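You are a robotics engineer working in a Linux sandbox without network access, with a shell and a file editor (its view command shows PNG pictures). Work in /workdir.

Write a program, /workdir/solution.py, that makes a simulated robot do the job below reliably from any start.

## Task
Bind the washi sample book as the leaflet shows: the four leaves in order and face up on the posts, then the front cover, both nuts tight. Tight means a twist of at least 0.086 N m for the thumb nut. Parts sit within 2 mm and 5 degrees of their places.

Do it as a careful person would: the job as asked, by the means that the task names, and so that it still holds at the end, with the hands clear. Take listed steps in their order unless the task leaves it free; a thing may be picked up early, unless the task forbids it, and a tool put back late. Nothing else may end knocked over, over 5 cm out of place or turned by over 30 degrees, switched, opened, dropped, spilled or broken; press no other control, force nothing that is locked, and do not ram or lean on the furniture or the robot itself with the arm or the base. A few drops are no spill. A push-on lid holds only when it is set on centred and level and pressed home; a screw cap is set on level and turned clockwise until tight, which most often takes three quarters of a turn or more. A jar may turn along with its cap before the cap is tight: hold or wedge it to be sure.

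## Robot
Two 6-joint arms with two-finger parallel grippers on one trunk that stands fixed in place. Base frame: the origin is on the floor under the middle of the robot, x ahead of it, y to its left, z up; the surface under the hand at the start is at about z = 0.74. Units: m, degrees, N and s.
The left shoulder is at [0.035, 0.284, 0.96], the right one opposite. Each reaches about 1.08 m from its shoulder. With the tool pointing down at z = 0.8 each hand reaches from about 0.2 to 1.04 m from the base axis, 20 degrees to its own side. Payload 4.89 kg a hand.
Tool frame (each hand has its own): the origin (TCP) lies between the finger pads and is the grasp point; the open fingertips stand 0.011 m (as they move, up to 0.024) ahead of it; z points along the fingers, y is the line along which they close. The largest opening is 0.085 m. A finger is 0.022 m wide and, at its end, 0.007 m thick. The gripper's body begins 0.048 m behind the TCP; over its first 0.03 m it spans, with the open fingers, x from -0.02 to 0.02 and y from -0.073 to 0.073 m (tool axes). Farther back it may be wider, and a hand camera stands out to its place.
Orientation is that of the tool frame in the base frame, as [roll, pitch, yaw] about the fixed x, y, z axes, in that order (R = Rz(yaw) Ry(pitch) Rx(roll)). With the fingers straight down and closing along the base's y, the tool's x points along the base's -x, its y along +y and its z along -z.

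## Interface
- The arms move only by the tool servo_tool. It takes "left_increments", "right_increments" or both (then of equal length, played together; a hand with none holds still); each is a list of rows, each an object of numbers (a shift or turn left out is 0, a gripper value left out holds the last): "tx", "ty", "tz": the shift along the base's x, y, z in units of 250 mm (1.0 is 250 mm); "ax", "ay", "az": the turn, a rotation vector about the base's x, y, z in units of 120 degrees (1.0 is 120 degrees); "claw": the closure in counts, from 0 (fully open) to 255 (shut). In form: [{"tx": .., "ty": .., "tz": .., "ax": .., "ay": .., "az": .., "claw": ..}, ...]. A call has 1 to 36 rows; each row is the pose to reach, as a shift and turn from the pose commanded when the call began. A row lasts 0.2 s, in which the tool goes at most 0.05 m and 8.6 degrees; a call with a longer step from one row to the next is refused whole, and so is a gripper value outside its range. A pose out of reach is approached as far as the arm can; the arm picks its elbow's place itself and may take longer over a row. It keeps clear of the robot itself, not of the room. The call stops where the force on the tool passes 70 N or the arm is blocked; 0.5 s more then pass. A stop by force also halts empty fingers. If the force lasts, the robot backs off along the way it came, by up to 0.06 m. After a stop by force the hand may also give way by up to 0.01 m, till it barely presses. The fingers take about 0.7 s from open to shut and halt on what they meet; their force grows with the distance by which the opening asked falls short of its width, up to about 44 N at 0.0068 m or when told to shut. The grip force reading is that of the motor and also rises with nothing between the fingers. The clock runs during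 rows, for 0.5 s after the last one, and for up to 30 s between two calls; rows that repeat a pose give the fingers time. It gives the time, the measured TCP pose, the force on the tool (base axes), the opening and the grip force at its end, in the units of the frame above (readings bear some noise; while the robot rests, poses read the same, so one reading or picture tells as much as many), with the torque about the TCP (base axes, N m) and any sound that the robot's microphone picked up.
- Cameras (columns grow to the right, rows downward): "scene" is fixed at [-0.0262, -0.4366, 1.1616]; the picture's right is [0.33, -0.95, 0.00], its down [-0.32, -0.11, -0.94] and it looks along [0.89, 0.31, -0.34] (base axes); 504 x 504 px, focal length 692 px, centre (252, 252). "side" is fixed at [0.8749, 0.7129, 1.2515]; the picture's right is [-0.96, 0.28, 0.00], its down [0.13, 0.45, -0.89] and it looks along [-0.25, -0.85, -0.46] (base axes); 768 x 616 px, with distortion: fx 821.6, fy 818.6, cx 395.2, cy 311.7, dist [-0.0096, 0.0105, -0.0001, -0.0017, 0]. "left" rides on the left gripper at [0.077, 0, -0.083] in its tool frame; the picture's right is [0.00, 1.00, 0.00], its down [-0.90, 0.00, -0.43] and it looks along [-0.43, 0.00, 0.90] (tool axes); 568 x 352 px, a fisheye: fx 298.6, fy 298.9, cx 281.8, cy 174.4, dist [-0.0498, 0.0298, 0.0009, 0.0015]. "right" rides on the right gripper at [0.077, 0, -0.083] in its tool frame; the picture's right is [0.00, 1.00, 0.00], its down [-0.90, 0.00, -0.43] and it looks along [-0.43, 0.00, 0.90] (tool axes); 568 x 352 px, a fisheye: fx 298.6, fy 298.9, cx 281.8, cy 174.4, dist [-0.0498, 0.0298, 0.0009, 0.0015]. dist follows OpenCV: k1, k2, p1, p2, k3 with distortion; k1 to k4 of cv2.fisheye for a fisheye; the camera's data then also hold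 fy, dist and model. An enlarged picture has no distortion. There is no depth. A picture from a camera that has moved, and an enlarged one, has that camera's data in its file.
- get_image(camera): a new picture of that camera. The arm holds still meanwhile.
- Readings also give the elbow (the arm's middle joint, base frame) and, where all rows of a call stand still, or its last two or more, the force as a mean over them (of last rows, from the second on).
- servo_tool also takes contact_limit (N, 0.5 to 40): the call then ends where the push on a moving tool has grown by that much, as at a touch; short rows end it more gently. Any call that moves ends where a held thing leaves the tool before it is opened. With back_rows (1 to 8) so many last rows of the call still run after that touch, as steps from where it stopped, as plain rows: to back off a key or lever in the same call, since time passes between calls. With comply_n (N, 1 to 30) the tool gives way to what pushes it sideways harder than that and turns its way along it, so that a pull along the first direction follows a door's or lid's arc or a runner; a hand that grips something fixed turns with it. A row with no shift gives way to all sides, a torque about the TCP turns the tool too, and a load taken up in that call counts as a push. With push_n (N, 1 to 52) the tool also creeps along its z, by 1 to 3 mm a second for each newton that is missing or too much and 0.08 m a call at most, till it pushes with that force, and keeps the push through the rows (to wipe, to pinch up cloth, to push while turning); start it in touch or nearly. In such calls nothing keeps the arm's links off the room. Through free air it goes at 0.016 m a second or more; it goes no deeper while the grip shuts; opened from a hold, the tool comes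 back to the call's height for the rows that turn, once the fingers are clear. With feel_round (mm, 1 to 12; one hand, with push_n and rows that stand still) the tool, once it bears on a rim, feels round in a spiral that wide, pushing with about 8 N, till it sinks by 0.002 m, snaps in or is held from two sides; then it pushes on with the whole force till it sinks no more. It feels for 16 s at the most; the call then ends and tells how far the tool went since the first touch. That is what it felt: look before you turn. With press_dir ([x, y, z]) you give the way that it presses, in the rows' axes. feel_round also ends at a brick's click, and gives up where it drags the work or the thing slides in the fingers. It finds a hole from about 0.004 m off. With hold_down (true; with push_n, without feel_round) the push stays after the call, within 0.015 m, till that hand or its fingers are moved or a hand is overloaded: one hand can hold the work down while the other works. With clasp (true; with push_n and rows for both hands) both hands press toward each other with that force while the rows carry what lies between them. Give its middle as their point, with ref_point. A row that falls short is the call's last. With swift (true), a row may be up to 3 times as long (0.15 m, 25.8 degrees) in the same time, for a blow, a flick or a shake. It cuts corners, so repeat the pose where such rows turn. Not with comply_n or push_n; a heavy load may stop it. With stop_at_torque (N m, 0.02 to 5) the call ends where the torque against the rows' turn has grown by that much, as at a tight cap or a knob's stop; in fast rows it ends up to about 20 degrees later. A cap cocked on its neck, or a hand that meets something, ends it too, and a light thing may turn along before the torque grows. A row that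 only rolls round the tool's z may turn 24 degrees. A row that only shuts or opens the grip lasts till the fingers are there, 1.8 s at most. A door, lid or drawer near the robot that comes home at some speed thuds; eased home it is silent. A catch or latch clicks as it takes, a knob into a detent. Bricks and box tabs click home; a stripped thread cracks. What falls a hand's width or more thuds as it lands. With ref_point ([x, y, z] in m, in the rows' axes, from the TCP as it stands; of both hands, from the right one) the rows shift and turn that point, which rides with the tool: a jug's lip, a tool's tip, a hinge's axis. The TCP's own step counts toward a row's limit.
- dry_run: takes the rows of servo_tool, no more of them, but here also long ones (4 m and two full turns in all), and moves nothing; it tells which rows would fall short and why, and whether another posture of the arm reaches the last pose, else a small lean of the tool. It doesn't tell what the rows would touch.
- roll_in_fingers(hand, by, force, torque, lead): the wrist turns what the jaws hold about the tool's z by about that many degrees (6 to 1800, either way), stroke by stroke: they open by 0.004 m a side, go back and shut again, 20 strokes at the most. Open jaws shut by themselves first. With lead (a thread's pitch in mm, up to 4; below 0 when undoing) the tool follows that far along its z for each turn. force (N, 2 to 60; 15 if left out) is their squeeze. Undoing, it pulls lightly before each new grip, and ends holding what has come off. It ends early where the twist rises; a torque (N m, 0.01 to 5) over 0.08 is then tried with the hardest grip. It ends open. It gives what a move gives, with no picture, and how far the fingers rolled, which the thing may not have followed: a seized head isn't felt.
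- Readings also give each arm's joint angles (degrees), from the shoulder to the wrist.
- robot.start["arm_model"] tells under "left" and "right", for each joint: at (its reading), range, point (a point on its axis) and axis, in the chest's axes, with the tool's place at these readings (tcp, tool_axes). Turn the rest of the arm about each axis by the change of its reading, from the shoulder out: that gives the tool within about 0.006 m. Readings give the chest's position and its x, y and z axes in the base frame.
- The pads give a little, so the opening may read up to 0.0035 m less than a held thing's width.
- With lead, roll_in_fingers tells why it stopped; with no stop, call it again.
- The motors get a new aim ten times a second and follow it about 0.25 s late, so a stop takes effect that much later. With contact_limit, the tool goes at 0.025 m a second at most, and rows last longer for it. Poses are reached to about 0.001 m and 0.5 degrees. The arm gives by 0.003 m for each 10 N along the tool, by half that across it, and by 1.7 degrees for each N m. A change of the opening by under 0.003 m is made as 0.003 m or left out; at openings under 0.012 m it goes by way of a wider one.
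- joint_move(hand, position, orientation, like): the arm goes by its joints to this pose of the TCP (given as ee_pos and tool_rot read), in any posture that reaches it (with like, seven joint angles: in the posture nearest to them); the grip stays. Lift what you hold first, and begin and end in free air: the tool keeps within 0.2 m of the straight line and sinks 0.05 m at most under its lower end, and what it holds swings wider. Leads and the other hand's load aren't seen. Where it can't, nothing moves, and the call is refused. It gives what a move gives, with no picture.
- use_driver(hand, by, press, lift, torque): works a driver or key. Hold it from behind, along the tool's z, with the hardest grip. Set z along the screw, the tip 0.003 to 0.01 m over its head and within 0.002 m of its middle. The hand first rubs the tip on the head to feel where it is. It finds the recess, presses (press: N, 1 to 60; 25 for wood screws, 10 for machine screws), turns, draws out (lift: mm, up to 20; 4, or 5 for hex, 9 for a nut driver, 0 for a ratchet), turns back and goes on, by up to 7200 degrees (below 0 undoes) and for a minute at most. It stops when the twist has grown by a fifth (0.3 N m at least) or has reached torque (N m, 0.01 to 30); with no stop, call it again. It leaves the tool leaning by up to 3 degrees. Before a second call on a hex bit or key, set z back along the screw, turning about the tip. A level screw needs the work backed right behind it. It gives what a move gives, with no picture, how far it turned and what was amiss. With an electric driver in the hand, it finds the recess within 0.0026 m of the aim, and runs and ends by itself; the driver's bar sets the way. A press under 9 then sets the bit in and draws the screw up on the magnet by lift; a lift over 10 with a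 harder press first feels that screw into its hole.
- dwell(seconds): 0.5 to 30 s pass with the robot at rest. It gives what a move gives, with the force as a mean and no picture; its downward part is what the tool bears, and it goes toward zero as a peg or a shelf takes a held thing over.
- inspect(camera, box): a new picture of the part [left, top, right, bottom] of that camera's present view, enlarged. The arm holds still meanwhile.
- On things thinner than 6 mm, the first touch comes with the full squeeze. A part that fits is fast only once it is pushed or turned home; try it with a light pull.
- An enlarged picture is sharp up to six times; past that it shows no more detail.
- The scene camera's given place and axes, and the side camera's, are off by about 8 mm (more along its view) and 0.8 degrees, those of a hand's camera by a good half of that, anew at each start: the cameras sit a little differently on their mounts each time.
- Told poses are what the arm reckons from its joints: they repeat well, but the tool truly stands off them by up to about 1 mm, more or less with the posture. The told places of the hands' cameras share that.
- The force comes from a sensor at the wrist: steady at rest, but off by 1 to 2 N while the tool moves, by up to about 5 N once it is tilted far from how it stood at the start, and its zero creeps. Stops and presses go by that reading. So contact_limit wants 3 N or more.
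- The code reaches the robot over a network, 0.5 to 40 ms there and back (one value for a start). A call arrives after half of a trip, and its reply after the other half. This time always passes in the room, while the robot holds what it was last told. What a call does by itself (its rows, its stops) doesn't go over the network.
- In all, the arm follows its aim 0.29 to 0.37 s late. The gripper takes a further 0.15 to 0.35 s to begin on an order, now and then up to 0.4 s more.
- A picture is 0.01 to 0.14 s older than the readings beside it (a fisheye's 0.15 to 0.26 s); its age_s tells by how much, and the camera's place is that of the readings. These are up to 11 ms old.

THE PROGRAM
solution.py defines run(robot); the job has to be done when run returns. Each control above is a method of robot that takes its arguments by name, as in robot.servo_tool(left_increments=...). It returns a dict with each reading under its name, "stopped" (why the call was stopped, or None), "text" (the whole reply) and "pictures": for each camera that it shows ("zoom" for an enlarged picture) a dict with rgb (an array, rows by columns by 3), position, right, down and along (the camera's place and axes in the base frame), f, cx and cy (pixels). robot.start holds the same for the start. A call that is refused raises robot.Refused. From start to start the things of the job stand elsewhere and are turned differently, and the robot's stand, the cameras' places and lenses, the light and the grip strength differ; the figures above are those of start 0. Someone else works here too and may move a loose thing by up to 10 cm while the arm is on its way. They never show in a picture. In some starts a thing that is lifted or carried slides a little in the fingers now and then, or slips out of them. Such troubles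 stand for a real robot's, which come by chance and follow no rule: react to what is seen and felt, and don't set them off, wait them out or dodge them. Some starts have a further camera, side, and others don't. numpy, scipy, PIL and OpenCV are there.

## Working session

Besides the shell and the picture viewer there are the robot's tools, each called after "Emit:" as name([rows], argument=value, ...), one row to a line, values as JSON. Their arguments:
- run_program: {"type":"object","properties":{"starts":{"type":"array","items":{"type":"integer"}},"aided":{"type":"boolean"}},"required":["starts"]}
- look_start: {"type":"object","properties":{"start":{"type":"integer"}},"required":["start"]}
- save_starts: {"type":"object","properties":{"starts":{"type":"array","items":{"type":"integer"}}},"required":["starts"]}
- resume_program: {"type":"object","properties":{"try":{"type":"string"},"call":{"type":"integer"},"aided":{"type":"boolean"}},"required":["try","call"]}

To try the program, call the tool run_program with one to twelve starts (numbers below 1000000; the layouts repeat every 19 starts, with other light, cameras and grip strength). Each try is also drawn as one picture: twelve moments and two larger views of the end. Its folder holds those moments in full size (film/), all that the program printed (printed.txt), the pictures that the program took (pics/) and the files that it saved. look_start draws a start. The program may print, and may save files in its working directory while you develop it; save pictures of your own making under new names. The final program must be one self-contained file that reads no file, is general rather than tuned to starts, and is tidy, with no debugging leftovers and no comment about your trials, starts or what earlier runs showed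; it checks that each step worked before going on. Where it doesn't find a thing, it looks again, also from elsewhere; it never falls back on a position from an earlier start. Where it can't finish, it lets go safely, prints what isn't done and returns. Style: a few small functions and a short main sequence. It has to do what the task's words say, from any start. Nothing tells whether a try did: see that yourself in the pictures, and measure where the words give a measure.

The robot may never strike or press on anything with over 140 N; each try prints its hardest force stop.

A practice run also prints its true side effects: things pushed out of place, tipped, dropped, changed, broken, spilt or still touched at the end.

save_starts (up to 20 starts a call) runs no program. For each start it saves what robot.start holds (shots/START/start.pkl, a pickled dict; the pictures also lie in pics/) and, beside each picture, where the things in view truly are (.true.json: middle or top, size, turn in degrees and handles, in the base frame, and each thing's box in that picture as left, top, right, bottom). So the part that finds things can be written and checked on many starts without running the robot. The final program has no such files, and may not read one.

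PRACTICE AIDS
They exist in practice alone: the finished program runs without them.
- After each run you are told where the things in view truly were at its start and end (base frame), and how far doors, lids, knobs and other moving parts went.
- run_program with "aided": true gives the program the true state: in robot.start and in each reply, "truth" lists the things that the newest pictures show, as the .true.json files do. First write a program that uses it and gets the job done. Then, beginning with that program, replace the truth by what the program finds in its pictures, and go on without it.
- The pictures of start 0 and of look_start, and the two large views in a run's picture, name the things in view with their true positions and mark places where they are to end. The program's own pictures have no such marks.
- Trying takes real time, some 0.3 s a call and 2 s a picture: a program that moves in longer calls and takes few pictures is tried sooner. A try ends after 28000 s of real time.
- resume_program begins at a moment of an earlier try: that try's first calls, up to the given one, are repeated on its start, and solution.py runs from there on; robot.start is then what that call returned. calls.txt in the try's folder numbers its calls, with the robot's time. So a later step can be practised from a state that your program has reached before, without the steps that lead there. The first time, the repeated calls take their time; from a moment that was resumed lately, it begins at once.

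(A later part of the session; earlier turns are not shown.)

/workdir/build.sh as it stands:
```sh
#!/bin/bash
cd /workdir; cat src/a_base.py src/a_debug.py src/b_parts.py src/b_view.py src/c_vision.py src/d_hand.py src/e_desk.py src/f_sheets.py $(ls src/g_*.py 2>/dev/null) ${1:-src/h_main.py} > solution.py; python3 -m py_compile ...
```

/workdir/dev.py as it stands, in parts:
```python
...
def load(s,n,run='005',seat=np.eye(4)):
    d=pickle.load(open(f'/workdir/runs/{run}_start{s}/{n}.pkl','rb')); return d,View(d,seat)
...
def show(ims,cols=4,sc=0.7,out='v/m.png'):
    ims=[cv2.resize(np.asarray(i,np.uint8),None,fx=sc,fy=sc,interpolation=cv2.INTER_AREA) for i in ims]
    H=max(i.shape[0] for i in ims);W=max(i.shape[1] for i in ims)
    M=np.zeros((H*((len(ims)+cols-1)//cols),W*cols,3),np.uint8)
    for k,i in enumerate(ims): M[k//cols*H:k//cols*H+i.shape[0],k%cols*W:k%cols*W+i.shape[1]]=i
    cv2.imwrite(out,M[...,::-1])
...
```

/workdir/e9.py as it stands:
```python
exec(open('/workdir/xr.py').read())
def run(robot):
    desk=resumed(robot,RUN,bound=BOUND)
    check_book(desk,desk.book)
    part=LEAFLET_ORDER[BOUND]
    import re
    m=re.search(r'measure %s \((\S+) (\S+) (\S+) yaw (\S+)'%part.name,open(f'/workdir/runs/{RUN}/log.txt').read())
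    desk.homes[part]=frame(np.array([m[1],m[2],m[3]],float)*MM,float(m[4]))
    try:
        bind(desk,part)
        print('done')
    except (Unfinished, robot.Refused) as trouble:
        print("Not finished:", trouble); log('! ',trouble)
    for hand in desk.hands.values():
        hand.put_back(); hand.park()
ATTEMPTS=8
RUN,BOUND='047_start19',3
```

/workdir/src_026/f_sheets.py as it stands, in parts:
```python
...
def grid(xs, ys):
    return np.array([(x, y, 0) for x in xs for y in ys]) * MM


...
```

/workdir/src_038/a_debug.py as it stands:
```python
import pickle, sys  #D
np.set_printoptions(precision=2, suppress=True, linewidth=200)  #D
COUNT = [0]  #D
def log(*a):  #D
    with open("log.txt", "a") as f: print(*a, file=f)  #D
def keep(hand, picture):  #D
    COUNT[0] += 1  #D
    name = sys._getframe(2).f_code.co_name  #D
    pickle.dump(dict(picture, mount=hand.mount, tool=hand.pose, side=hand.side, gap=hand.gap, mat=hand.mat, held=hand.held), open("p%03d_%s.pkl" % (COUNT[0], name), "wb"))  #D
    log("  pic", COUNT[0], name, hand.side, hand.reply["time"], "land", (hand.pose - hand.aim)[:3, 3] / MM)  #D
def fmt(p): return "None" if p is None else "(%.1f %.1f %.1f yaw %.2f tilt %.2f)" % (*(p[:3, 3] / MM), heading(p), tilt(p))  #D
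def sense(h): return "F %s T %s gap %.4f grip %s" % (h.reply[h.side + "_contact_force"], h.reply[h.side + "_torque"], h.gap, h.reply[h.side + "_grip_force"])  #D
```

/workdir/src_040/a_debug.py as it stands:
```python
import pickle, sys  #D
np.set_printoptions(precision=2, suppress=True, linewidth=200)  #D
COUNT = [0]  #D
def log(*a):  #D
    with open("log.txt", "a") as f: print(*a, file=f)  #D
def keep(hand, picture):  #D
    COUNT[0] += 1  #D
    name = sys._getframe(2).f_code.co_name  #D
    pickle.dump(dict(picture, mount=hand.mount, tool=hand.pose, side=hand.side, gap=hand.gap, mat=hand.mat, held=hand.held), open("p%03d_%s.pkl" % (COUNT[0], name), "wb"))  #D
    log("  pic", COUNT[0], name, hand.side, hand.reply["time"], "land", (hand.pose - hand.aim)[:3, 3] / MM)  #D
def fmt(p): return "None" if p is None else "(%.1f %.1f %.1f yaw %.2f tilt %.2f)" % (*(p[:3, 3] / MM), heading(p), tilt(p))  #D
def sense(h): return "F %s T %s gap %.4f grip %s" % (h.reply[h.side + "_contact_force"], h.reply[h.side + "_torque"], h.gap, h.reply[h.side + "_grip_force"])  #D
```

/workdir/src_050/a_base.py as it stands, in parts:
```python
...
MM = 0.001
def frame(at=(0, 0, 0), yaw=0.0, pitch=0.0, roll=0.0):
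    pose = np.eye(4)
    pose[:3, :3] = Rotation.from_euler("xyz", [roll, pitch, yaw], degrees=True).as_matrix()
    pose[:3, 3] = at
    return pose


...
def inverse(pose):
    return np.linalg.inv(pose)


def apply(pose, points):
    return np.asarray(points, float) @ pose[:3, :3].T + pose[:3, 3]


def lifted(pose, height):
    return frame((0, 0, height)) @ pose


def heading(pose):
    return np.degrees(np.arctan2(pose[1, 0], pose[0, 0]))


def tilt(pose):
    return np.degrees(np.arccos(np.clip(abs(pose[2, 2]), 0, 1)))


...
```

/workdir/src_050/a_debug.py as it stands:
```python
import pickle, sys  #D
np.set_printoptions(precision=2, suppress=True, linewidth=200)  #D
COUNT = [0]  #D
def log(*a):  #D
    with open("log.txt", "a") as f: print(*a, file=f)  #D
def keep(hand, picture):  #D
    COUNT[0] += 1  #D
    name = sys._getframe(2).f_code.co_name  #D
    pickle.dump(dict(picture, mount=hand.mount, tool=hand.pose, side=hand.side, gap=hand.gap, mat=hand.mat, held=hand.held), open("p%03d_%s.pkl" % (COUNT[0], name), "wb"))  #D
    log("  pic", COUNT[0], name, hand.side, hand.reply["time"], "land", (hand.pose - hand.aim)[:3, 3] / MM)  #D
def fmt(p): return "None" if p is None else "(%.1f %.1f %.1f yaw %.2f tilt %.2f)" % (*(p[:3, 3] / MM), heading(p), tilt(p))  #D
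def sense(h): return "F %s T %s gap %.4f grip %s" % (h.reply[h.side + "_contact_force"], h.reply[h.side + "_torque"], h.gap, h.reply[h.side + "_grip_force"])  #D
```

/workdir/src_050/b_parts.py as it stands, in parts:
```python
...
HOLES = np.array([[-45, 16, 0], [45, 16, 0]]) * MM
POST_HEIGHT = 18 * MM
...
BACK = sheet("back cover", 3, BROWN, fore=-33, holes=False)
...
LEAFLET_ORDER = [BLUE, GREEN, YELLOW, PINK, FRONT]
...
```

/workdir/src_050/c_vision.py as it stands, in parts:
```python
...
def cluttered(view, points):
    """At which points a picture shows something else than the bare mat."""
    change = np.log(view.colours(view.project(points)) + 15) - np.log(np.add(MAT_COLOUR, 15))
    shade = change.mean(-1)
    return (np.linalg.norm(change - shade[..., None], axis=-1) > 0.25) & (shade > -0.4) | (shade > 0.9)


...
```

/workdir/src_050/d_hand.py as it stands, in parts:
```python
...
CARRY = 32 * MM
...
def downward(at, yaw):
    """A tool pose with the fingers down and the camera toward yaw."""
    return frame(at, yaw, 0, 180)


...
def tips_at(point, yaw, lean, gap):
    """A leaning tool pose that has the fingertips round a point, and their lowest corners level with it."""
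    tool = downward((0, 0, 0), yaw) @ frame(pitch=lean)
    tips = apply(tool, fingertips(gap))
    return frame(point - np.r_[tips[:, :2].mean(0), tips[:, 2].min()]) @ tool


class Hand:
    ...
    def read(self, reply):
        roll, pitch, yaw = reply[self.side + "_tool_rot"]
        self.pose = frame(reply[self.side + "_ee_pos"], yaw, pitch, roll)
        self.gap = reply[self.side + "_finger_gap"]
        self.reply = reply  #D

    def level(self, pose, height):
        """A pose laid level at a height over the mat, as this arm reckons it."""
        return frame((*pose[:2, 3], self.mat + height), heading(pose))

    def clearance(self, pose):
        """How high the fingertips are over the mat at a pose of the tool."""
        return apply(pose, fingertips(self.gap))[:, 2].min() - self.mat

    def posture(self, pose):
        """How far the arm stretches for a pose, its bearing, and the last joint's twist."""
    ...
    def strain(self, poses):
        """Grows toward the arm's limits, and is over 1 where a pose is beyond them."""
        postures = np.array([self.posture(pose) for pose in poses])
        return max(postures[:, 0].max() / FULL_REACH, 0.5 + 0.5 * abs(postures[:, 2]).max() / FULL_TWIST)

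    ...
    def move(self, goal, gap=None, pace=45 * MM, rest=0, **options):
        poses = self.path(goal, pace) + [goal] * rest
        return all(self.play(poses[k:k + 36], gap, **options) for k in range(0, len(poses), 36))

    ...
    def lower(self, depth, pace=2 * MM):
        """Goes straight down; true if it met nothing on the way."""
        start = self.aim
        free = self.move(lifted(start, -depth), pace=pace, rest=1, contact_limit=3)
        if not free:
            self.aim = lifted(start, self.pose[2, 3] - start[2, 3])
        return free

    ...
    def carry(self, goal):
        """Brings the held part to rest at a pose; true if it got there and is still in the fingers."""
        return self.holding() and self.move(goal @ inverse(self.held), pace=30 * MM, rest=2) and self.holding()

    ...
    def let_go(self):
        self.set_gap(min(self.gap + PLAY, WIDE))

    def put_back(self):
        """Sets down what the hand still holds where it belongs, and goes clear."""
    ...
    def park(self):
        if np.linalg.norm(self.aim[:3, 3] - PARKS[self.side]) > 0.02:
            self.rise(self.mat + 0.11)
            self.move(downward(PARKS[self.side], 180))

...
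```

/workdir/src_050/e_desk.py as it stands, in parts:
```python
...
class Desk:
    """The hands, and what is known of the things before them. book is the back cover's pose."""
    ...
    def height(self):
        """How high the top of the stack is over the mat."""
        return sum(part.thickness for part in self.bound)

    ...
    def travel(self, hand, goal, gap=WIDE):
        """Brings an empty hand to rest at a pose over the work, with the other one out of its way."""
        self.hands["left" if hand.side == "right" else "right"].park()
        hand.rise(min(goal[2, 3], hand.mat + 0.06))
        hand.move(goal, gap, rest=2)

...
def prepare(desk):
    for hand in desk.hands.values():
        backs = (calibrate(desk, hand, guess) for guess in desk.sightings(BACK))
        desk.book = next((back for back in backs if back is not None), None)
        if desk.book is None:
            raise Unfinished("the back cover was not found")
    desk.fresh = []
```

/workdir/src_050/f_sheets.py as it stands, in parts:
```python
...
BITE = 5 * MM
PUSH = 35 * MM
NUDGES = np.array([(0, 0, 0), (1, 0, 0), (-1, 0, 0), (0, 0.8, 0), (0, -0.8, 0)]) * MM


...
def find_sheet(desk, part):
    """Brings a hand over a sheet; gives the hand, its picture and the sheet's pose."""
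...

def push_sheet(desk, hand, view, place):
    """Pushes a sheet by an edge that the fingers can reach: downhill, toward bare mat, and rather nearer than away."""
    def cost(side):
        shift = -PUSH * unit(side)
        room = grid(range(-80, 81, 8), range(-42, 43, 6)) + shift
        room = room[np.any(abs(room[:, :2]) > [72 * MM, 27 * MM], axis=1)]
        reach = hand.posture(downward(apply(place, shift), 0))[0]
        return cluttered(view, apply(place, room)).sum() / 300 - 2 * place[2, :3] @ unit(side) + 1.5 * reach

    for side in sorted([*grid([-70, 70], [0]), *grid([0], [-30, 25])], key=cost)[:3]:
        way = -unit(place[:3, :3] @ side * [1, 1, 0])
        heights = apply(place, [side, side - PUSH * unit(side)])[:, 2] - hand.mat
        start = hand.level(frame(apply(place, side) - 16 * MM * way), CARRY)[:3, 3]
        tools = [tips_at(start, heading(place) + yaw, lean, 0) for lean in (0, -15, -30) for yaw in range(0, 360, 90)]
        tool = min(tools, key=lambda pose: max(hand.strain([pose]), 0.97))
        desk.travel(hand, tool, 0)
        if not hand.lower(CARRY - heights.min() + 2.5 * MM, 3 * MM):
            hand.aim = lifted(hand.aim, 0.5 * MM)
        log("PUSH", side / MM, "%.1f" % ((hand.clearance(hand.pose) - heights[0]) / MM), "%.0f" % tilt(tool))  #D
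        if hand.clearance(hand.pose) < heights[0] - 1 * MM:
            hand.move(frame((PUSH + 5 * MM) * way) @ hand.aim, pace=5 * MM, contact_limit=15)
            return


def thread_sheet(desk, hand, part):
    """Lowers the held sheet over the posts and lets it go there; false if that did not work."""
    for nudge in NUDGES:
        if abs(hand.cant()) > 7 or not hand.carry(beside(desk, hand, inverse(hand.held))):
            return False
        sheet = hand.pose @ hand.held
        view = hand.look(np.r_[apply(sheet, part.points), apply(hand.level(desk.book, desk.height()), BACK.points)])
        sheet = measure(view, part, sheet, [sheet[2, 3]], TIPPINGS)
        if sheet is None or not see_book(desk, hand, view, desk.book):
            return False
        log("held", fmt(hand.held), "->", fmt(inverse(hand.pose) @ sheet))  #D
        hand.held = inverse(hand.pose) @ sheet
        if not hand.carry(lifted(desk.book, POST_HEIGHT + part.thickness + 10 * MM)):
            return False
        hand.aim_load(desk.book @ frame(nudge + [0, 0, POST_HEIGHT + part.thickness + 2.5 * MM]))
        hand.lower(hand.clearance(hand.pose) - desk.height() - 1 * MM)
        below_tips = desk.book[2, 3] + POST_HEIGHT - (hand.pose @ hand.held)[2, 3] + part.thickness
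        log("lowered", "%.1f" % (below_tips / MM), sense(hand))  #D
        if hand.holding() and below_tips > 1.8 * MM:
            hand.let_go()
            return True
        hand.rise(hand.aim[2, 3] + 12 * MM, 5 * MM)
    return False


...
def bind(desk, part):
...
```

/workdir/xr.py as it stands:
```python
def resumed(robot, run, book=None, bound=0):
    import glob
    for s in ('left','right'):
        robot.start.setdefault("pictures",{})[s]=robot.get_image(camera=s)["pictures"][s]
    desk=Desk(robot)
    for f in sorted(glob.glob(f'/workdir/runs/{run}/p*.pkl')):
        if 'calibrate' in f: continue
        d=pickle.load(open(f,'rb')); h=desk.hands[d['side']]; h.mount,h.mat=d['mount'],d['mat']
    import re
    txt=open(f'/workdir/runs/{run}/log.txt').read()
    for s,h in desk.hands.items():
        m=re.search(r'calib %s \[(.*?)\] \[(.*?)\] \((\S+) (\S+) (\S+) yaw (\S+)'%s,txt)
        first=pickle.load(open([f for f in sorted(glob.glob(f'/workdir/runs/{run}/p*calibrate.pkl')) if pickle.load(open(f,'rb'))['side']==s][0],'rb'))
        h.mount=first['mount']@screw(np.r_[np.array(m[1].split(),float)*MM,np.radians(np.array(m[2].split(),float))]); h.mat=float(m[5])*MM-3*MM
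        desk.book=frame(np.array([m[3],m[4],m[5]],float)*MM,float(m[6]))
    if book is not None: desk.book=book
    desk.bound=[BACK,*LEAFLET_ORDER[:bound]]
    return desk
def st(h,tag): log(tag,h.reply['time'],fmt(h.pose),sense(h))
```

```bash
cd /workdir && ./st.sh 051_start2; grep -n -v "^  *\(measure\|post\|aim\)" runs/051_start2/log.txt | cut -c1-200 | tail -75
```

```text
== 051_start2
call(0.44) calr(0.3) low15.4 SLIP@122.9 R | green r0/18@-13 slide(-1,1,2deg) low15.4 low10.9 SLIP@223.4 R | pink l180/18@52 MISS PUSH0.,-30.,0.,-18.1,0 R | pink l180/18@52 MISS PUSH0.,-30.,0.,-18.1,0 R | pink l180/18@52 MISS PUSH0.,-30.,0.,-3.5,0 R | pink l0/-18@52 MISS PUSH0.,-30.,0.,-15.7,0 R | pink l0/18@52 MISS PUSH0.,-30.,0.,-14.4,0 R | pink l0/18@52 MISS PUSH0.,-30.,0.,-14.3,0 R !  the pink leaf was not found
209:PUSH [  0. -30.   0.] -3.5 0
210:RECOVER
211:  pic 40 check_book right 399.9 land [-0.75  0.96 -0.2 ]
216:  book (696.1 44.4 751.2 yaw 7.80 tilt 0.00) -> (714.5 63.6 751.3 yaw 14.33 tilt 0.00)
217:  pic 41 survey right 405.6 land [-0.3  0.9 -0.6]
218:mat (635.9 -0.0 747.6 yaw 45.00 tilt 0.00)
219:spot pink leaf [('(713.7 59.4 758.6 yaw 10.00 tilt 0.00)', 0.56)]
220:  pic 42 survey left 413.6 land [-0.5  0.  -0.3]
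221:mat (635.9 -0.0 747.4 yaw 45.00 tilt 0.00)
222:spot pink leaf [('(775.9 106.1 758.4 yaw -45.00 tilt 0.00)', 0.67), ('(506.5 -180.3 758.4 yaw -135.00 tilt 0.00)', 0.64), ('(713.2 62.4 758.4 yaw 10.00 tilt 0.00)', 0.52)]
223:preplan pink leaf left 0 0 0 0.94 [0 0 0 0 0 0 0 0 0 0 0]
224:  pic 43 find_sheet left 421.1 land [-0.67 -0.37 -0.4 ]
245:on stack? (67.1 25.0 4.3 yaw -60.65 tilt 21.84)
246:plan pink leaf left 0 -18 52 5.38 [0.94 0.74 0.6  0.94 1.9  1.98 1.98 0.88 0.82 0.64 0.45]
247:   STOP left 427.1 stopped in row 7 (left hand): the force on the tool changed by as much as was asked; the commanded pose now li off [-0.71  0.04 11.32] F [0.5, -0.1, 0.8] T [0.02, 0.1, 0.04] gap
248:gripped sheet -2.9 F [0.9, 0.6, 2.7] T [0.05, 0.03, 0.05] gap 0.0443 grip 1.6
249:PUSH [  0. -30.   0.] -15.7 0
250:RECOVER
251:  pic 44 check_book left 443.4 land [-0.51 -0.09  0.1 ]
256:  book (714.5 63.6 751.3 yaw 14.33 tilt 0.00) -> (739.0 84.2 751.5 yaw 15.82 tilt 0.00)
257:  pic 45 survey right 452.6 land [-0.5  1.1 -0.2]
258:mat (635.9 -0.0 747.6 yaw 45.00 tilt 0.00)
259:spot pink leaf [('(508.6 -178.2 758.6 yaw 45.00 tilt 0.00)', 0.65), ('(805.2 134.2 758.6 yaw -50.00 tilt 0.00)', 0.65), ('(734.9 82.4 758.6 yaw 15.00 tilt 0.00)', 0.6)]
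260:preplan pink leaf left 0 0 0 0.94 [0 0 0 0 0 0 0 0 0 0 0]
261:  pic 46 find_sheet left 461.7 land [-0.18  0.25 -0.2 ]
282:on stack? (66.8 24.5 2.2 yaw -64.18 tilt 20.07)
283:plan pink leaf left 0 18 52 5.98 [0.94 0.76 0.6  0.75 1.89 1.98 1.98 0.97 0.92 0.74 0.6 ]
284:   STOP left 467.7 stopped in row 6 (left hand): the force on the tool changed by as much as was asked; the commanded pose now li off [-0.3   0.49 12.81] F [-0.4, 0.4, 1.3] T [-0.01, -0.06, 0.0] g
285:gripped sheet -2.7 F [-0.5, 0.5, 3.4] T [0.1, -0.14, 0.02] gap 0.0450 grip 0.5
286:PUSH [  0. -30.   0.] -14.4 0
287:RECOVER
288:  pic 47 check_book left 484.9 land [-0.35  0.42  0.3 ]
293:  book (739.0 84.2 751.5 yaw 15.82 tilt 0.00) -> (763.9 105.0 751.5 yaw 16.70 tilt 0.00)
294:  pic 48 survey left 489.2 land [-0.7  0.2  0.3]
295:mat (635.9 -0.0 747.4 yaw 45.00 tilt 0.00)
296:spot pink leaf [('(828.2 153.5 758.4 yaw -50.00 tilt 0.00)', 0.69), ('(757.9 101.0 758.4 yaw 15.00 tilt 0.00)', 0.54)]
297:preplan pink leaf left 180 0 0 0.91 [0 0 0 0 0 0 0 0 0 0 0]
298:  pic 49 find_sheet left 494.1 land [-0.46  0.07 -0.  ]
319:on stack? (65.4 22.8 1.3 yaw -66.86 tilt 20.59)
320:plan pink leaf left 0 18 52 5.89 [0.71 0.94 0.97 0.8  1.81 1.98 1.94 0.96 0.9  0.72 0.6 ]
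321:   STOP left 504.4 stopped in row 7 (left hand): the force on the tool changed by as much as was asked; the commanded pose now li off [ 0.4   0.35 14.5 ] F [-0.8, -0.3, 1.5] T [0.06, -0.04, 0.03] 
322:gripped sheet -3.2 F [-0.3, 0.5, 3.8] T [0.1, -0.14, 0.04] gap 0.0443 grip 1.6
323:PUSH [  0. -30.   0.] -14.3 0
324:RECOVER
325:  pic 50 check_book left 521.5 land [-0.66 -0.16  0.6 ]
330:  book (763.9 105.0 751.5 yaw 16.70 tilt 0.00) -> (787.7 126.0 751.4 yaw 17.21 tilt 0.00)
331:  pic 51 survey right 530.1 land [-0.4  1.  -0.6]
332:mat (635.9 -0.0 747.6 yaw 45.00 tilt 0.00)
333:spot pink leaf [('(510.7 -176.1 758.6 yaw 45.00 tilt 0.00)', 0.65), ('(752.8 125.9 758.6 yaw -145.00 tilt 0.00)', 0.51), ('(857.2 245.1 758.6 yaw -130.00 tilt 0.00)', 0.52)]
334:  pic 52 survey left 537.4 land [-0.7 -0.1  0.3]
335:mat (635.9 -0.0 747.4 yaw 45.00 tilt 0.00)
336:spot pink leaf [('(785.1 126.9 758.4 yaw 15.00 tilt 0.00)', 0.66), ('(362.2 -205.8 758.4 yaw -45.00 tilt 0.00)', 0.63), ('(336.8 -180.3 758.4 yaw -45.00 tilt 0.00)', 0.56)]
337:  pic 53 survey right 545.7 land [-0.2  1.3 -0.5]
338:mat (635.9 -0.0 747.6 yaw 45.00 tilt 0.00)
339:spot pink leaf []
340:  pic 54 survey left 553.7 land [-0.3 -0.1  0. ]
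341:mat (635.9 -0.0 747.4 yaw 45.00 tilt 0.00)
342:spot pink leaf [('(785.1 126.9 758.4 yaw 15.00 tilt 0.00)', 0.66), ('(506.5 -180.3 758.4 yaw -135.00 tilt 0.00)', 0.64), ('(364.5 -206.0 758.4 yaw 115.00 tilt 0.00)', 0.5)]
343:  pic 55 survey right 561.4 land [-0.4  1.3 -0.7]
344:mat (635.9 -0.0 747.6 yaw 45.00 tilt 0.00)
345:spot pink leaf [('(783.0 123.3 758.6 yaw 15.00 tilt 0.00)', 0.71), ('(508.6 -178.2 758.6 yaw 45.00 tilt 0.00)', 0.65), ('(879.6 185.3 758.6 yaw -55.00 tilt 0.00)', 0.6)]
346:  pic 56 survey left 569.5 land [-0.6  0.   0. ]
347:mat (635.9 -0.0 747.4 yaw 45.00 tilt 0.00)
348:spot pink leaf [('(783.0 123.3 758.4 yaw 15.00 tilt 0.00)', 0.66), ('(869.8 178.5 758.4 yaw -55.00 tilt 0.00)', 0.51)]
349:preplan pink leaf left 180 0 0 0.93 [0 0 0 0 0 0 0 0 0 0 0]
350:  pic 57 find_sheet left 574.8 land [-1.01  0.44 -0.1 ]
371:  pic 58 survey right 583.8 land [-0.6  1.  -0.2]
372:mat (635.9 -0.0 747.6 yaw 45.00 tilt 0.00)
373:spot pink leaf [('(510.7 -176.1 758.6 yaw 45.00 tilt 0.00)', 0.65), ('(857.2 245.1 758.6 yaw -130.00 tilt 0.00)', 0.52), ('(750.4 124.1 758.6 yaw -145.00 tilt 0.00)', 0.5)]
374:preplan pink leaf left 180 0 0 0.93 [0 0 0 0 0 0 0 0 0 0 0]
375:  pic 59 find_sheet left 592.6 land [-0.47 -0.18 -0.3 ]
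381:  pic 60 survey left 596.5 land [-0.5  0.5  0.1]
382:mat (635.9 -0.0 747.4 yaw 45.00 tilt 0.00)
383:spot pink leaf [('(785.1 126.9 758.4 yaw 15.00 tilt 0.00)', 0.67), ('(360.1 -203.6 758.4 yaw -45.00 tilt 0.00)', 0.63), ('(336.8 -180.3 758.4 yaw -45.00 tilt 0.00)', 0.56)]
384:!  the pink leaf was not found
```

View /workdir/runs/051_start2/film.png

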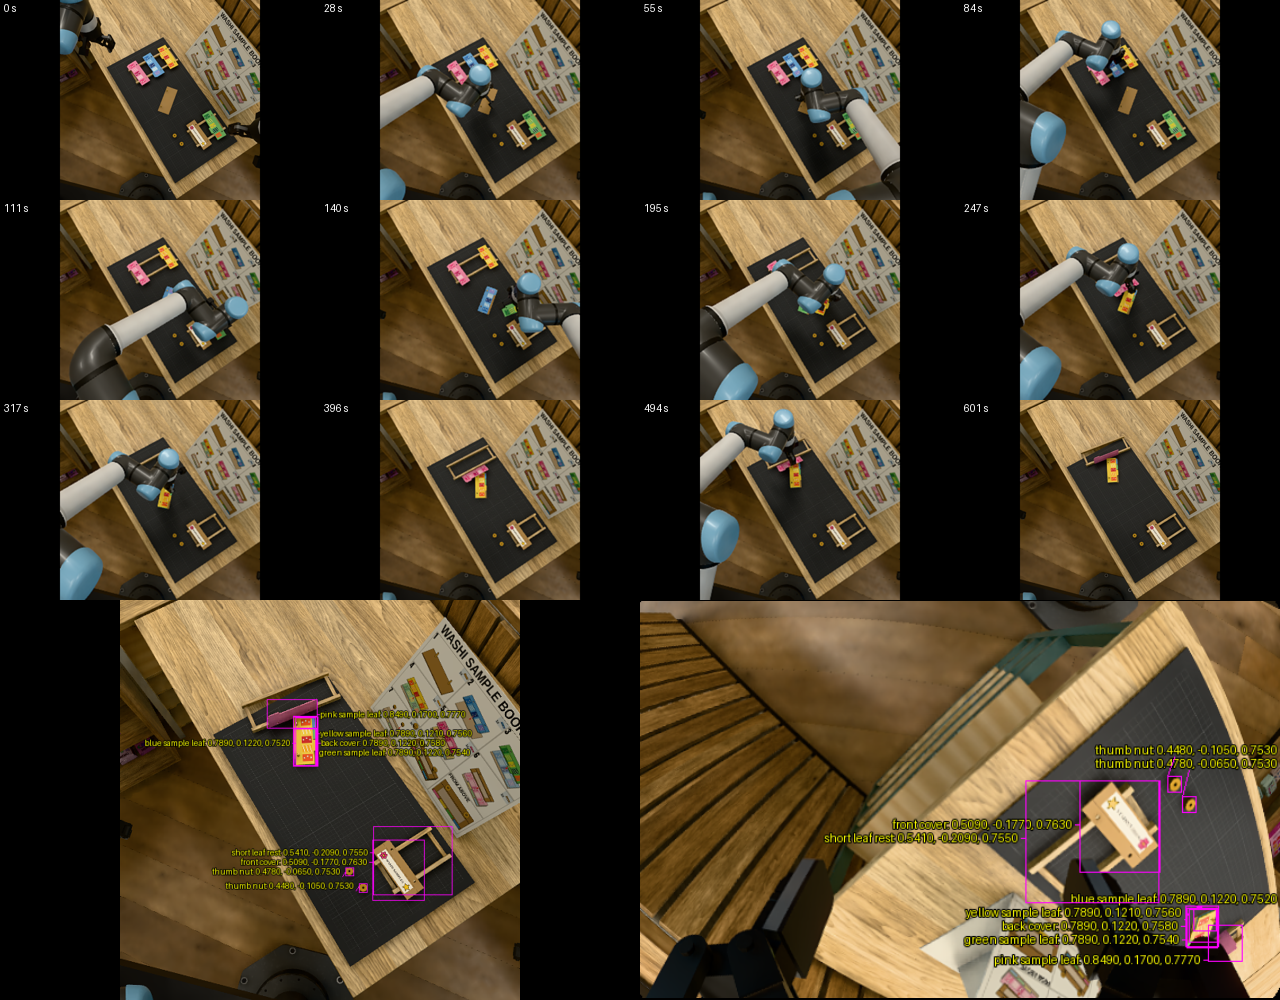

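```bash
cd /workdir && grep "on stack\|PUSH\|ROOM\|  book\|pic.*find_sheet" runs/051_start2/log.txt | cut -c1-150 | tail -28 | head -16; python3 - <<'E'
exec(open('dev.py').read())
ims=[]
for f in sorted(glob.glob('runs/051_start2/p*find_sheet.pkl'))[4:12]:
    d=pickle.load(open(f,'rb')); ims.append(cv2.resize(np.asarray(d['rgb']),(400,int(400*d['rgb'].shape[0]/d['rgb'].shape[1])))); print(f)
show(ims,4,1)
E
```

```text
on stack? (81.9 189.9 5.4 yaw -124.51 tilt 0.00)
  book (647.0 10.3 750.7 yaw -7.50 tilt 0.00) -> (646.9 10.2 751.1 yaw -7.20 tilt 0.00)
  pic 29 find_sheet left 247.4 land [-0.71 -0.05 -0.1 ]
on stack? (57.5 32.5 2.6 yaw -41.11 tilt 26.19)
PUSH [  0. -30.   0.] -18.1 0
  book (646.9 10.2 751.1 yaw -7.20 tilt 0.00) -> (670.8 25.8 751.1 yaw 1.27 tilt 0.00)
  pic 33 find_sheet left 300.8 land [-0.46 -0.13  0.2 ]
on stack? (61.0 30.1 3.0 yaw -49.95 tilt 26.25)
PUSH [  0. -30.   0.] -18.1 0
  book (670.8 25.8 751.1 yaw 1.27 tilt 0.00) -> (696.1 44.4 751.2 yaw 7.80 tilt 0.00)
  pic 39 find_sheet left 367.9 land [-0.51  0.15  0.5 ]
on stack? (62.2 28.9 -7.0 yaw -47.93 tilt 16.13)
PUSH [  0. -30.   0.] -3.5 0
  book (696.1 44.4 751.2 yaw 7.80 tilt 0.00) -> (714.5 63.6 751.3 yaw 14.33 tilt 0.00)
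  pic 43 find_sheet left 421.1 land [-0.67 -0.37 -0.4 ]
on stack? (67.1 25.0 4.3 yaw -60.65 tilt 21.84)
runs/051_start2/p025_find_sheet.pkl
runs/051_start2/p029_find_sheet.pkl
runs/051_start2/p033_find_sheet.pkl
runs/051_start2/p039_find_sheet.pkl
runs/051_start2/p043_find_sheet.pkl
runs/051_start2/p046_find_sheet.pkl
runs/051_start2/p049_find_sheet.pkl
runs/051_start2/p057_find_sheet.pkl
```

View /workdir/v/m.png

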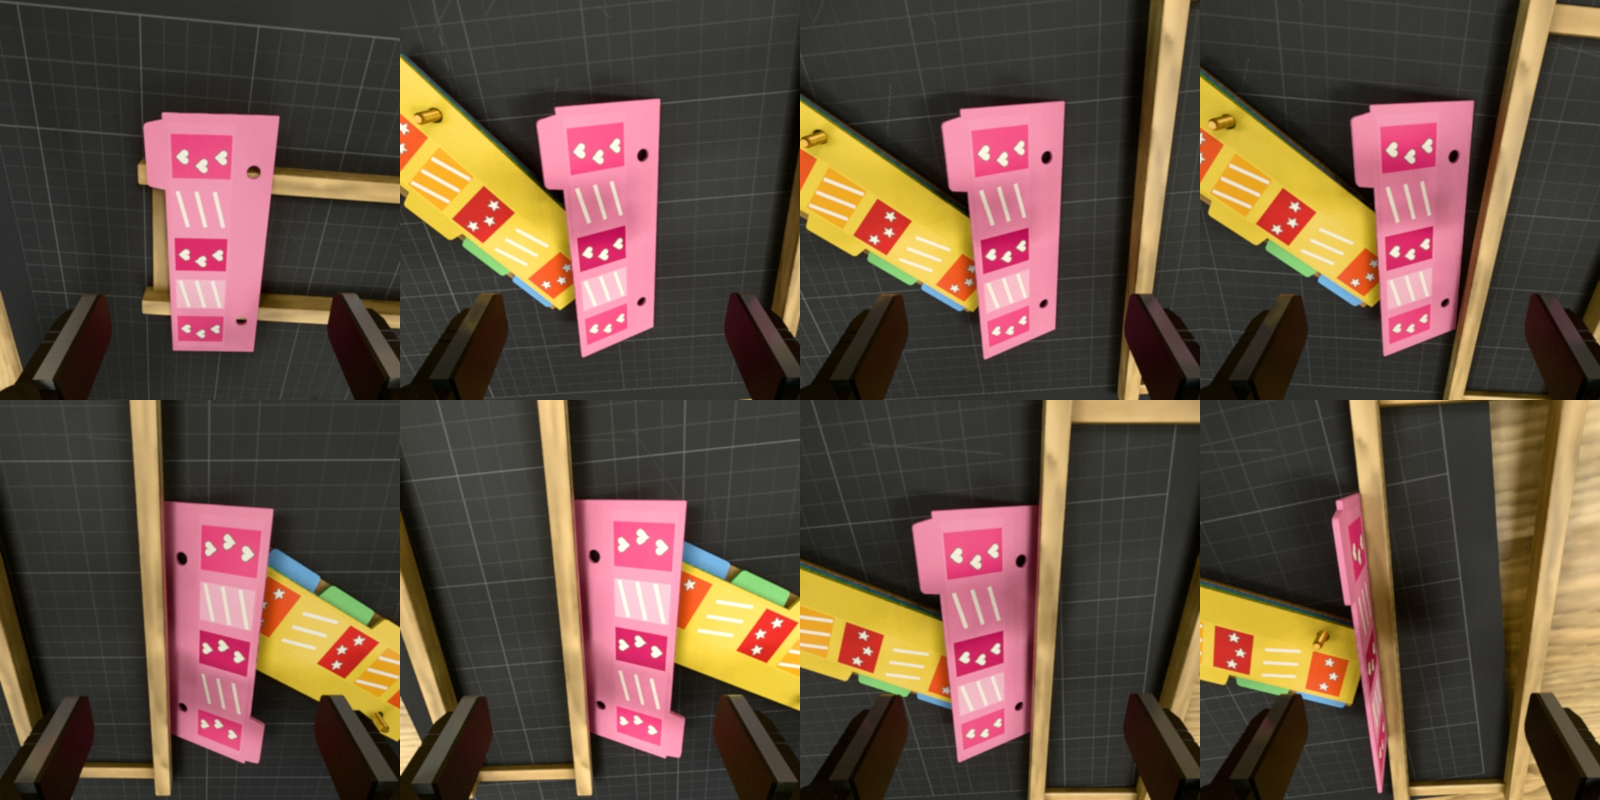

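```bash
cd /workdir && python3 - <<'E'
import re
s=open('src/f_sheets.py').read()
a=s.index('def push_sheet'); b=s.index('def thread_sheet')
s=s[:a]+'''def book_height(desk, points):
    """How high the book stands over the mat at the highest of some points."""
    local = apply(inverse(desk.book), points)[:, None, :2]
    if np.linalg.norm(local - HOLES[:, :2], axis=-1).min() < 6 * MM:
        return BACK.thickness + POST_HEIGHT
    return desk.height() * np.all(abs(local + (0, 4 * MM)) < (72 * MM, 31 * MM), axis=-1).any()


def push_sheet(desk, hand, view, place):
    """Pushes a sheet by an edge: downhill, toward bare mat, rather nearer than away, and without pushing the book."""
    def levels(brink):
        top, further = apply(brink, [(0, 0, 0), (PUSH, 0, 0)])[:, 2] - hand.mat
        track = apply(brink, grid(range(-28, 37, 4), range(-12, 13, 4)))
        return top, max(min(top, further) - 2.5 * MM, book_height(desk, track) + 0.5 * MM)

    def cost(brink):
        way = (inverse(place) @ brink)[:3, 0]
        room = grid(range(-80, 81, 8), range(-42, 43, 6)) + PUSH * way
        room = room[np.any(abs(room[:, :2]) > [72 * MM, 27 * MM], axis=1)]
        reach = hand.posture(downward(apply(place, PUSH * way), 0))[0]
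        off_middle = abs((inverse(brink) @ place)[1, 3])
        return cluttered(view, apply(place, room)).sum() / 300 + 2 * brink[2, 0] + 1.5 * reach + 5 * off_middle

    brinks = [place @ frame((x * MM, y * MM, 0), yaw) for x, y, yaw in BRINKS]
    for brink in sorted((brink for brink in brinks if np.subtract(*levels(brink)) > 1.5 * MM), key=cost)[:4]:
        top, fingers = levels(brink)
        start = hand.level(brink, CARRY) @ frame((-16 * MM, 0, 0))
        tools = [tips_at(start[:3, 3], heading(start) + yaw, lean, 0)
                 for lean in (0, -15, -30) for yaw in range(0, 360, 90)]
        desk.travel(hand, min(tools, key=lambda pose: max(hand.strain([pose]), 0.97)), 0)
        if not hand.lower(CARRY - fingers, 3 * MM):
            hand.aim = lifted(hand.aim, 0.5 * MM)
        log("PUSH", (inverse(place) @ brink)[:2, 3] / MM, "%.1f" % ((hand.clearance(hand.pose) - top) / MM), "%.0f" % tilt(hand.pose))  #D
        if hand.clearance(hand.pose) < top - 1 * MM:
            hand.move(frame((PUSH + 5 * MM) * start[:3, 0]) @ hand.aim, pace=5 * MM, contact_limit=15)
            return


'''+s[b:]
s=s.replace('''PUSH = 35 * MM
''','''PUSH = 35 * MM
BRINKS = [(-70, 0, 0), (70, 0, 180), *((x, *side) for x in (0, -40, 40) for side in ((25, -90), (-30, 90)))]
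''')
open('src/f_sheets.py','w').write(s)
E
sed -i "s/^RUN,BOUND=.*/RUN,BOUND='051_start2',3/" e9.py; ./build.sh e9.py; grep -n "inspect\|get_image" runs/051_start2/calls.txt | sed -n '25,30p' | cut -c1-150; ls runs/051_start2 | grep "p02[5-9]"
```

```text
1251 solution.py
95:95 212.4 s inspect
103:103 227.4 s inspect
107:107 235.8 s get_image
110:110 243.0 s get_image
112:112 247.5 s inspect
123:123 279.3 s inspect
p025_find_sheet.pkl
p026_check_book.pkl
p027_survey.pkl
p028_survey.pkl
p029_find_sheet.pkl
```

Emit:
resume_program(try="051_start2", call=103)

```text
start 2: the program ran to its end; ended at 307 s after 42 calls; force stops 0; side effects: none; picture: runs/052_start2/film.png
truly, at the start (base frame, m): back cover middle [0.646, 0.006, 0.758], turned -7.0 degrees; blue sample leaf middle [0.814, 0.126, 0.763], turned -133.0 degrees; green sample leaf middle [0.57, -0.238, 0.763], turned -138.0 degrees; yellow sample leaf middle [0.878, 0.063, 0.763], turned -137.0 degrees; pink sample leaf middle [0.75, 0.19, 0.763], turned -132.0 degrees; front cover middle [0.509, -0.177, 0.763], turned -133.0 degrees; thumb nut middle [0.478, -0.065, 0.753], turned 26.0 degrees; thumb nut middle [0.448, -0.105, 0.753], turned 162.0 degrees; long leaf rest middle [0.817, 0.124, 0.755], turned -135.0 degrees; short leaf rest middle [0.541, -0.209, 0.755], turned -135.0 degrees; black work mat middle [0.636, 0.0, 0.744], turned -135.0 degrees; sample book leaflet middle [0.841, -0.241, 0.873], turned -138.0 degrees
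truly, at the end (base frame, m): back cover middle [0.645, 0.005, 0.758], turned -8.0 degrees; blue sample leaf middle [0.645, 0.006, 0.752], turned -8.0 degrees; green sample leaf middle [0.645, 0.006, 0.754], turned -8.0 degrees; yellow sample leaf middle [0.645, 0.005, 0.756], turned -9.0 degrees; pink sample leaf middle [0.646, 0.005, 0.758], turned -8.0 degrees; front cover middle [0.509, -0.177, 0.763], turned -133.0 degrees; thumb nut middle [0.478, -0.065, 0.753], turned 26.0 degrees; thumb nut middle [0.448, -0.105, 0.753], turned 162.0 degrees; short leaf rest middle [0.541, -0.209, 0.755], turned -135.0 degrees
done
```

```bash
cd /workdir && ./st.sh 052_start2; ls -d runs/04[3-6]*; head -3 runs/046_start76/calls.txt; grep -n -i "resum" runs/046_start76/calls.txt runs/046_start76/printed.txt | head; sed -i "s/^RUN,BOUND=.*/RUN,BOUND='047_start10',3/" e9.py; ./build.sh e9.py
```

```text
== 052_start2
| pink l180/18@52 MISS PUSH0.,-30.,-5.7,0 R | pink l180/0@52 low2.2
runs/043_start76
runs/044_start76
runs/045_start76
runs/046_start76
1 2.5 s servo_tool
2 5.3 s servo_tool
3 5.3 s get_image
1251 solution.py
```

Emit:
resume_program(try="047_start10", call=122)

```text
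start 10: the program ran to its end; ended at 372 s after 49 calls; force stops 0; side effects: none; picture: runs/053_start10/film.png
truly, at the start (base frame, m): back cover middle [0.678, 0.005, 0.758], turned 7.0 degrees; blue sample leaf middle [0.819, 0.149, 0.763], turned -133.0 degrees; green sample leaf middle [0.578, -0.217, 0.763], turned -138.0 degrees; yellow sample leaf middle [0.884, 0.086, 0.763], turned -137.0 degrees; pink sample leaf middle [0.755, 0.212, 0.763], turned -132.0 degrees; front cover middle [0.517, -0.157, 0.763], turned -133.0 degrees; thumb nut middle [0.484, -0.061, 0.753], turned -135.0 degrees; thumb nut middle [0.439, -0.108, 0.753], turned -135.0 degrees; long leaf rest middle [0.822, 0.146, 0.755], turned -135.0 degrees; sample book leaflet middle [0.761, -0.279, 0.873], turned -136.0 degrees; black work mat middle [0.643, 0.021, 0.744], turned -135.0 degrees; short leaf rest middle [0.549, -0.188, 0.755], turned -135.0 degrees
truly, at the end (base frame, m): back cover middle [0.677, 0.004, 0.758], turned 6.0 degrees; blue sample leaf middle [0.678, 0.005, 0.752], turned 6.0 degrees; green sample leaf middle [0.676, 0.004, 0.754], turned 5.0 degrees; yellow sample leaf middle [0.676, 0.004, 0.756], turned 5.0 degrees; pink sample leaf middle [0.678, 0.004, 0.758], turned 5.0 degrees; front cover middle [0.517, -0.157, 0.763], turned -133.0 degrees; thumb nut middle [0.484, -0.061, 0.753], turned -135.0 degrees; thumb nut middle [0.439, -0.108, 0.753], turned -135.0 degrees; short leaf rest middle [0.549, -0.188, 0.755], turned -135.0 degrees; sample book leaflet middle [0.761, -0.279, 0.873], turned -136.0 degrees
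done
```

```bash
cd /workdir && ./st.sh 053_start10; cat e7.py; cat > e10.py <<'E'
SEED=5
_thread=thread_sheet
DROPPED=set()
def thread_sheet(desk,hand,part):
    if part.name in DROPPED: return _thread(desk,hand,part)
    DROPPED.add(part.name)
    for _ in range(50):
        off=RNG.uniform([-70,-55,-50],[70,55,50])
        goal=hand.level(desk.book,CARRY+BITE)@frame((off[0]*MM,off[1]*MM,0),off[2])
        if hand.strain([goal@inverse(hand.held)])<0.99: break
    hand.carry(goal); hand.let_go()
    log('! DROP(%.0f,%.0f,%.0f)'%tuple(off))
    return False
def run(robot):
    global RNG
    RNG=np.random.default_rng(int(abs(robot.start["left_ee_pos"][0]) * 1e4) + SEED); DROPPED.clear()
    desk = Desk(robot)
    try:
        prepare(desk)
        for part in LEAFLET_ORDER:
            bind(desk, part)
        print("done")
    except (Unfinished, robot.Refused) as trouble:
        print("Not finished:", trouble); log('! ',trouble)
    for hand in desk.hands.values():
        hand.put_back()
        hand.park()
E
./build.sh e10.py
```

```text
== 053_start10
| pink l180/18@52 MISS PUSH0.,25.,-4.0,0 R | pink l180/18@52 low9.7
_thread=thread_sheet
DONE=set()
def thread_sheet(desk,hand,part):
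    if part in DONE: return _thread(desk,hand,part)
    DONE.add(part)
    rng=np.random.default_rng(int(abs(desk.book[0,3])*1e3)*7+len(DONE))
    off=rng.normal(size=2); off=unit(off)*rng.uniform(2.5,6)*MM
    hand.carry(beside(desk,hand,inverse(hand.held)))
    hand.carry(lifted(desk.book, POST_HEIGHT + part.thickness + 10 * MM))
    hand.carry(desk.book@frame((*off,POST_HEIGHT+part.thickness+rng.uniform(2,8)*MM),rng.normal()*1.0))
    log('! drop',np.round(off/MM))
    hand.let_go(); hand.set_gap(hand.gap)
    return False
def run(robot):
    desk = Desk(robot)
    try:
        prepare(desk)
        for part in LEAFLET_ORDER:
            bind(desk, part)
        print("done")
    except (Unfinished, robot.Refused) as trouble:
        print("Not finished:", trouble); log('! ',trouble)
    for hand in desk.hands.values():
        hand.put_back()
        hand.park()
1261 solution.py
```

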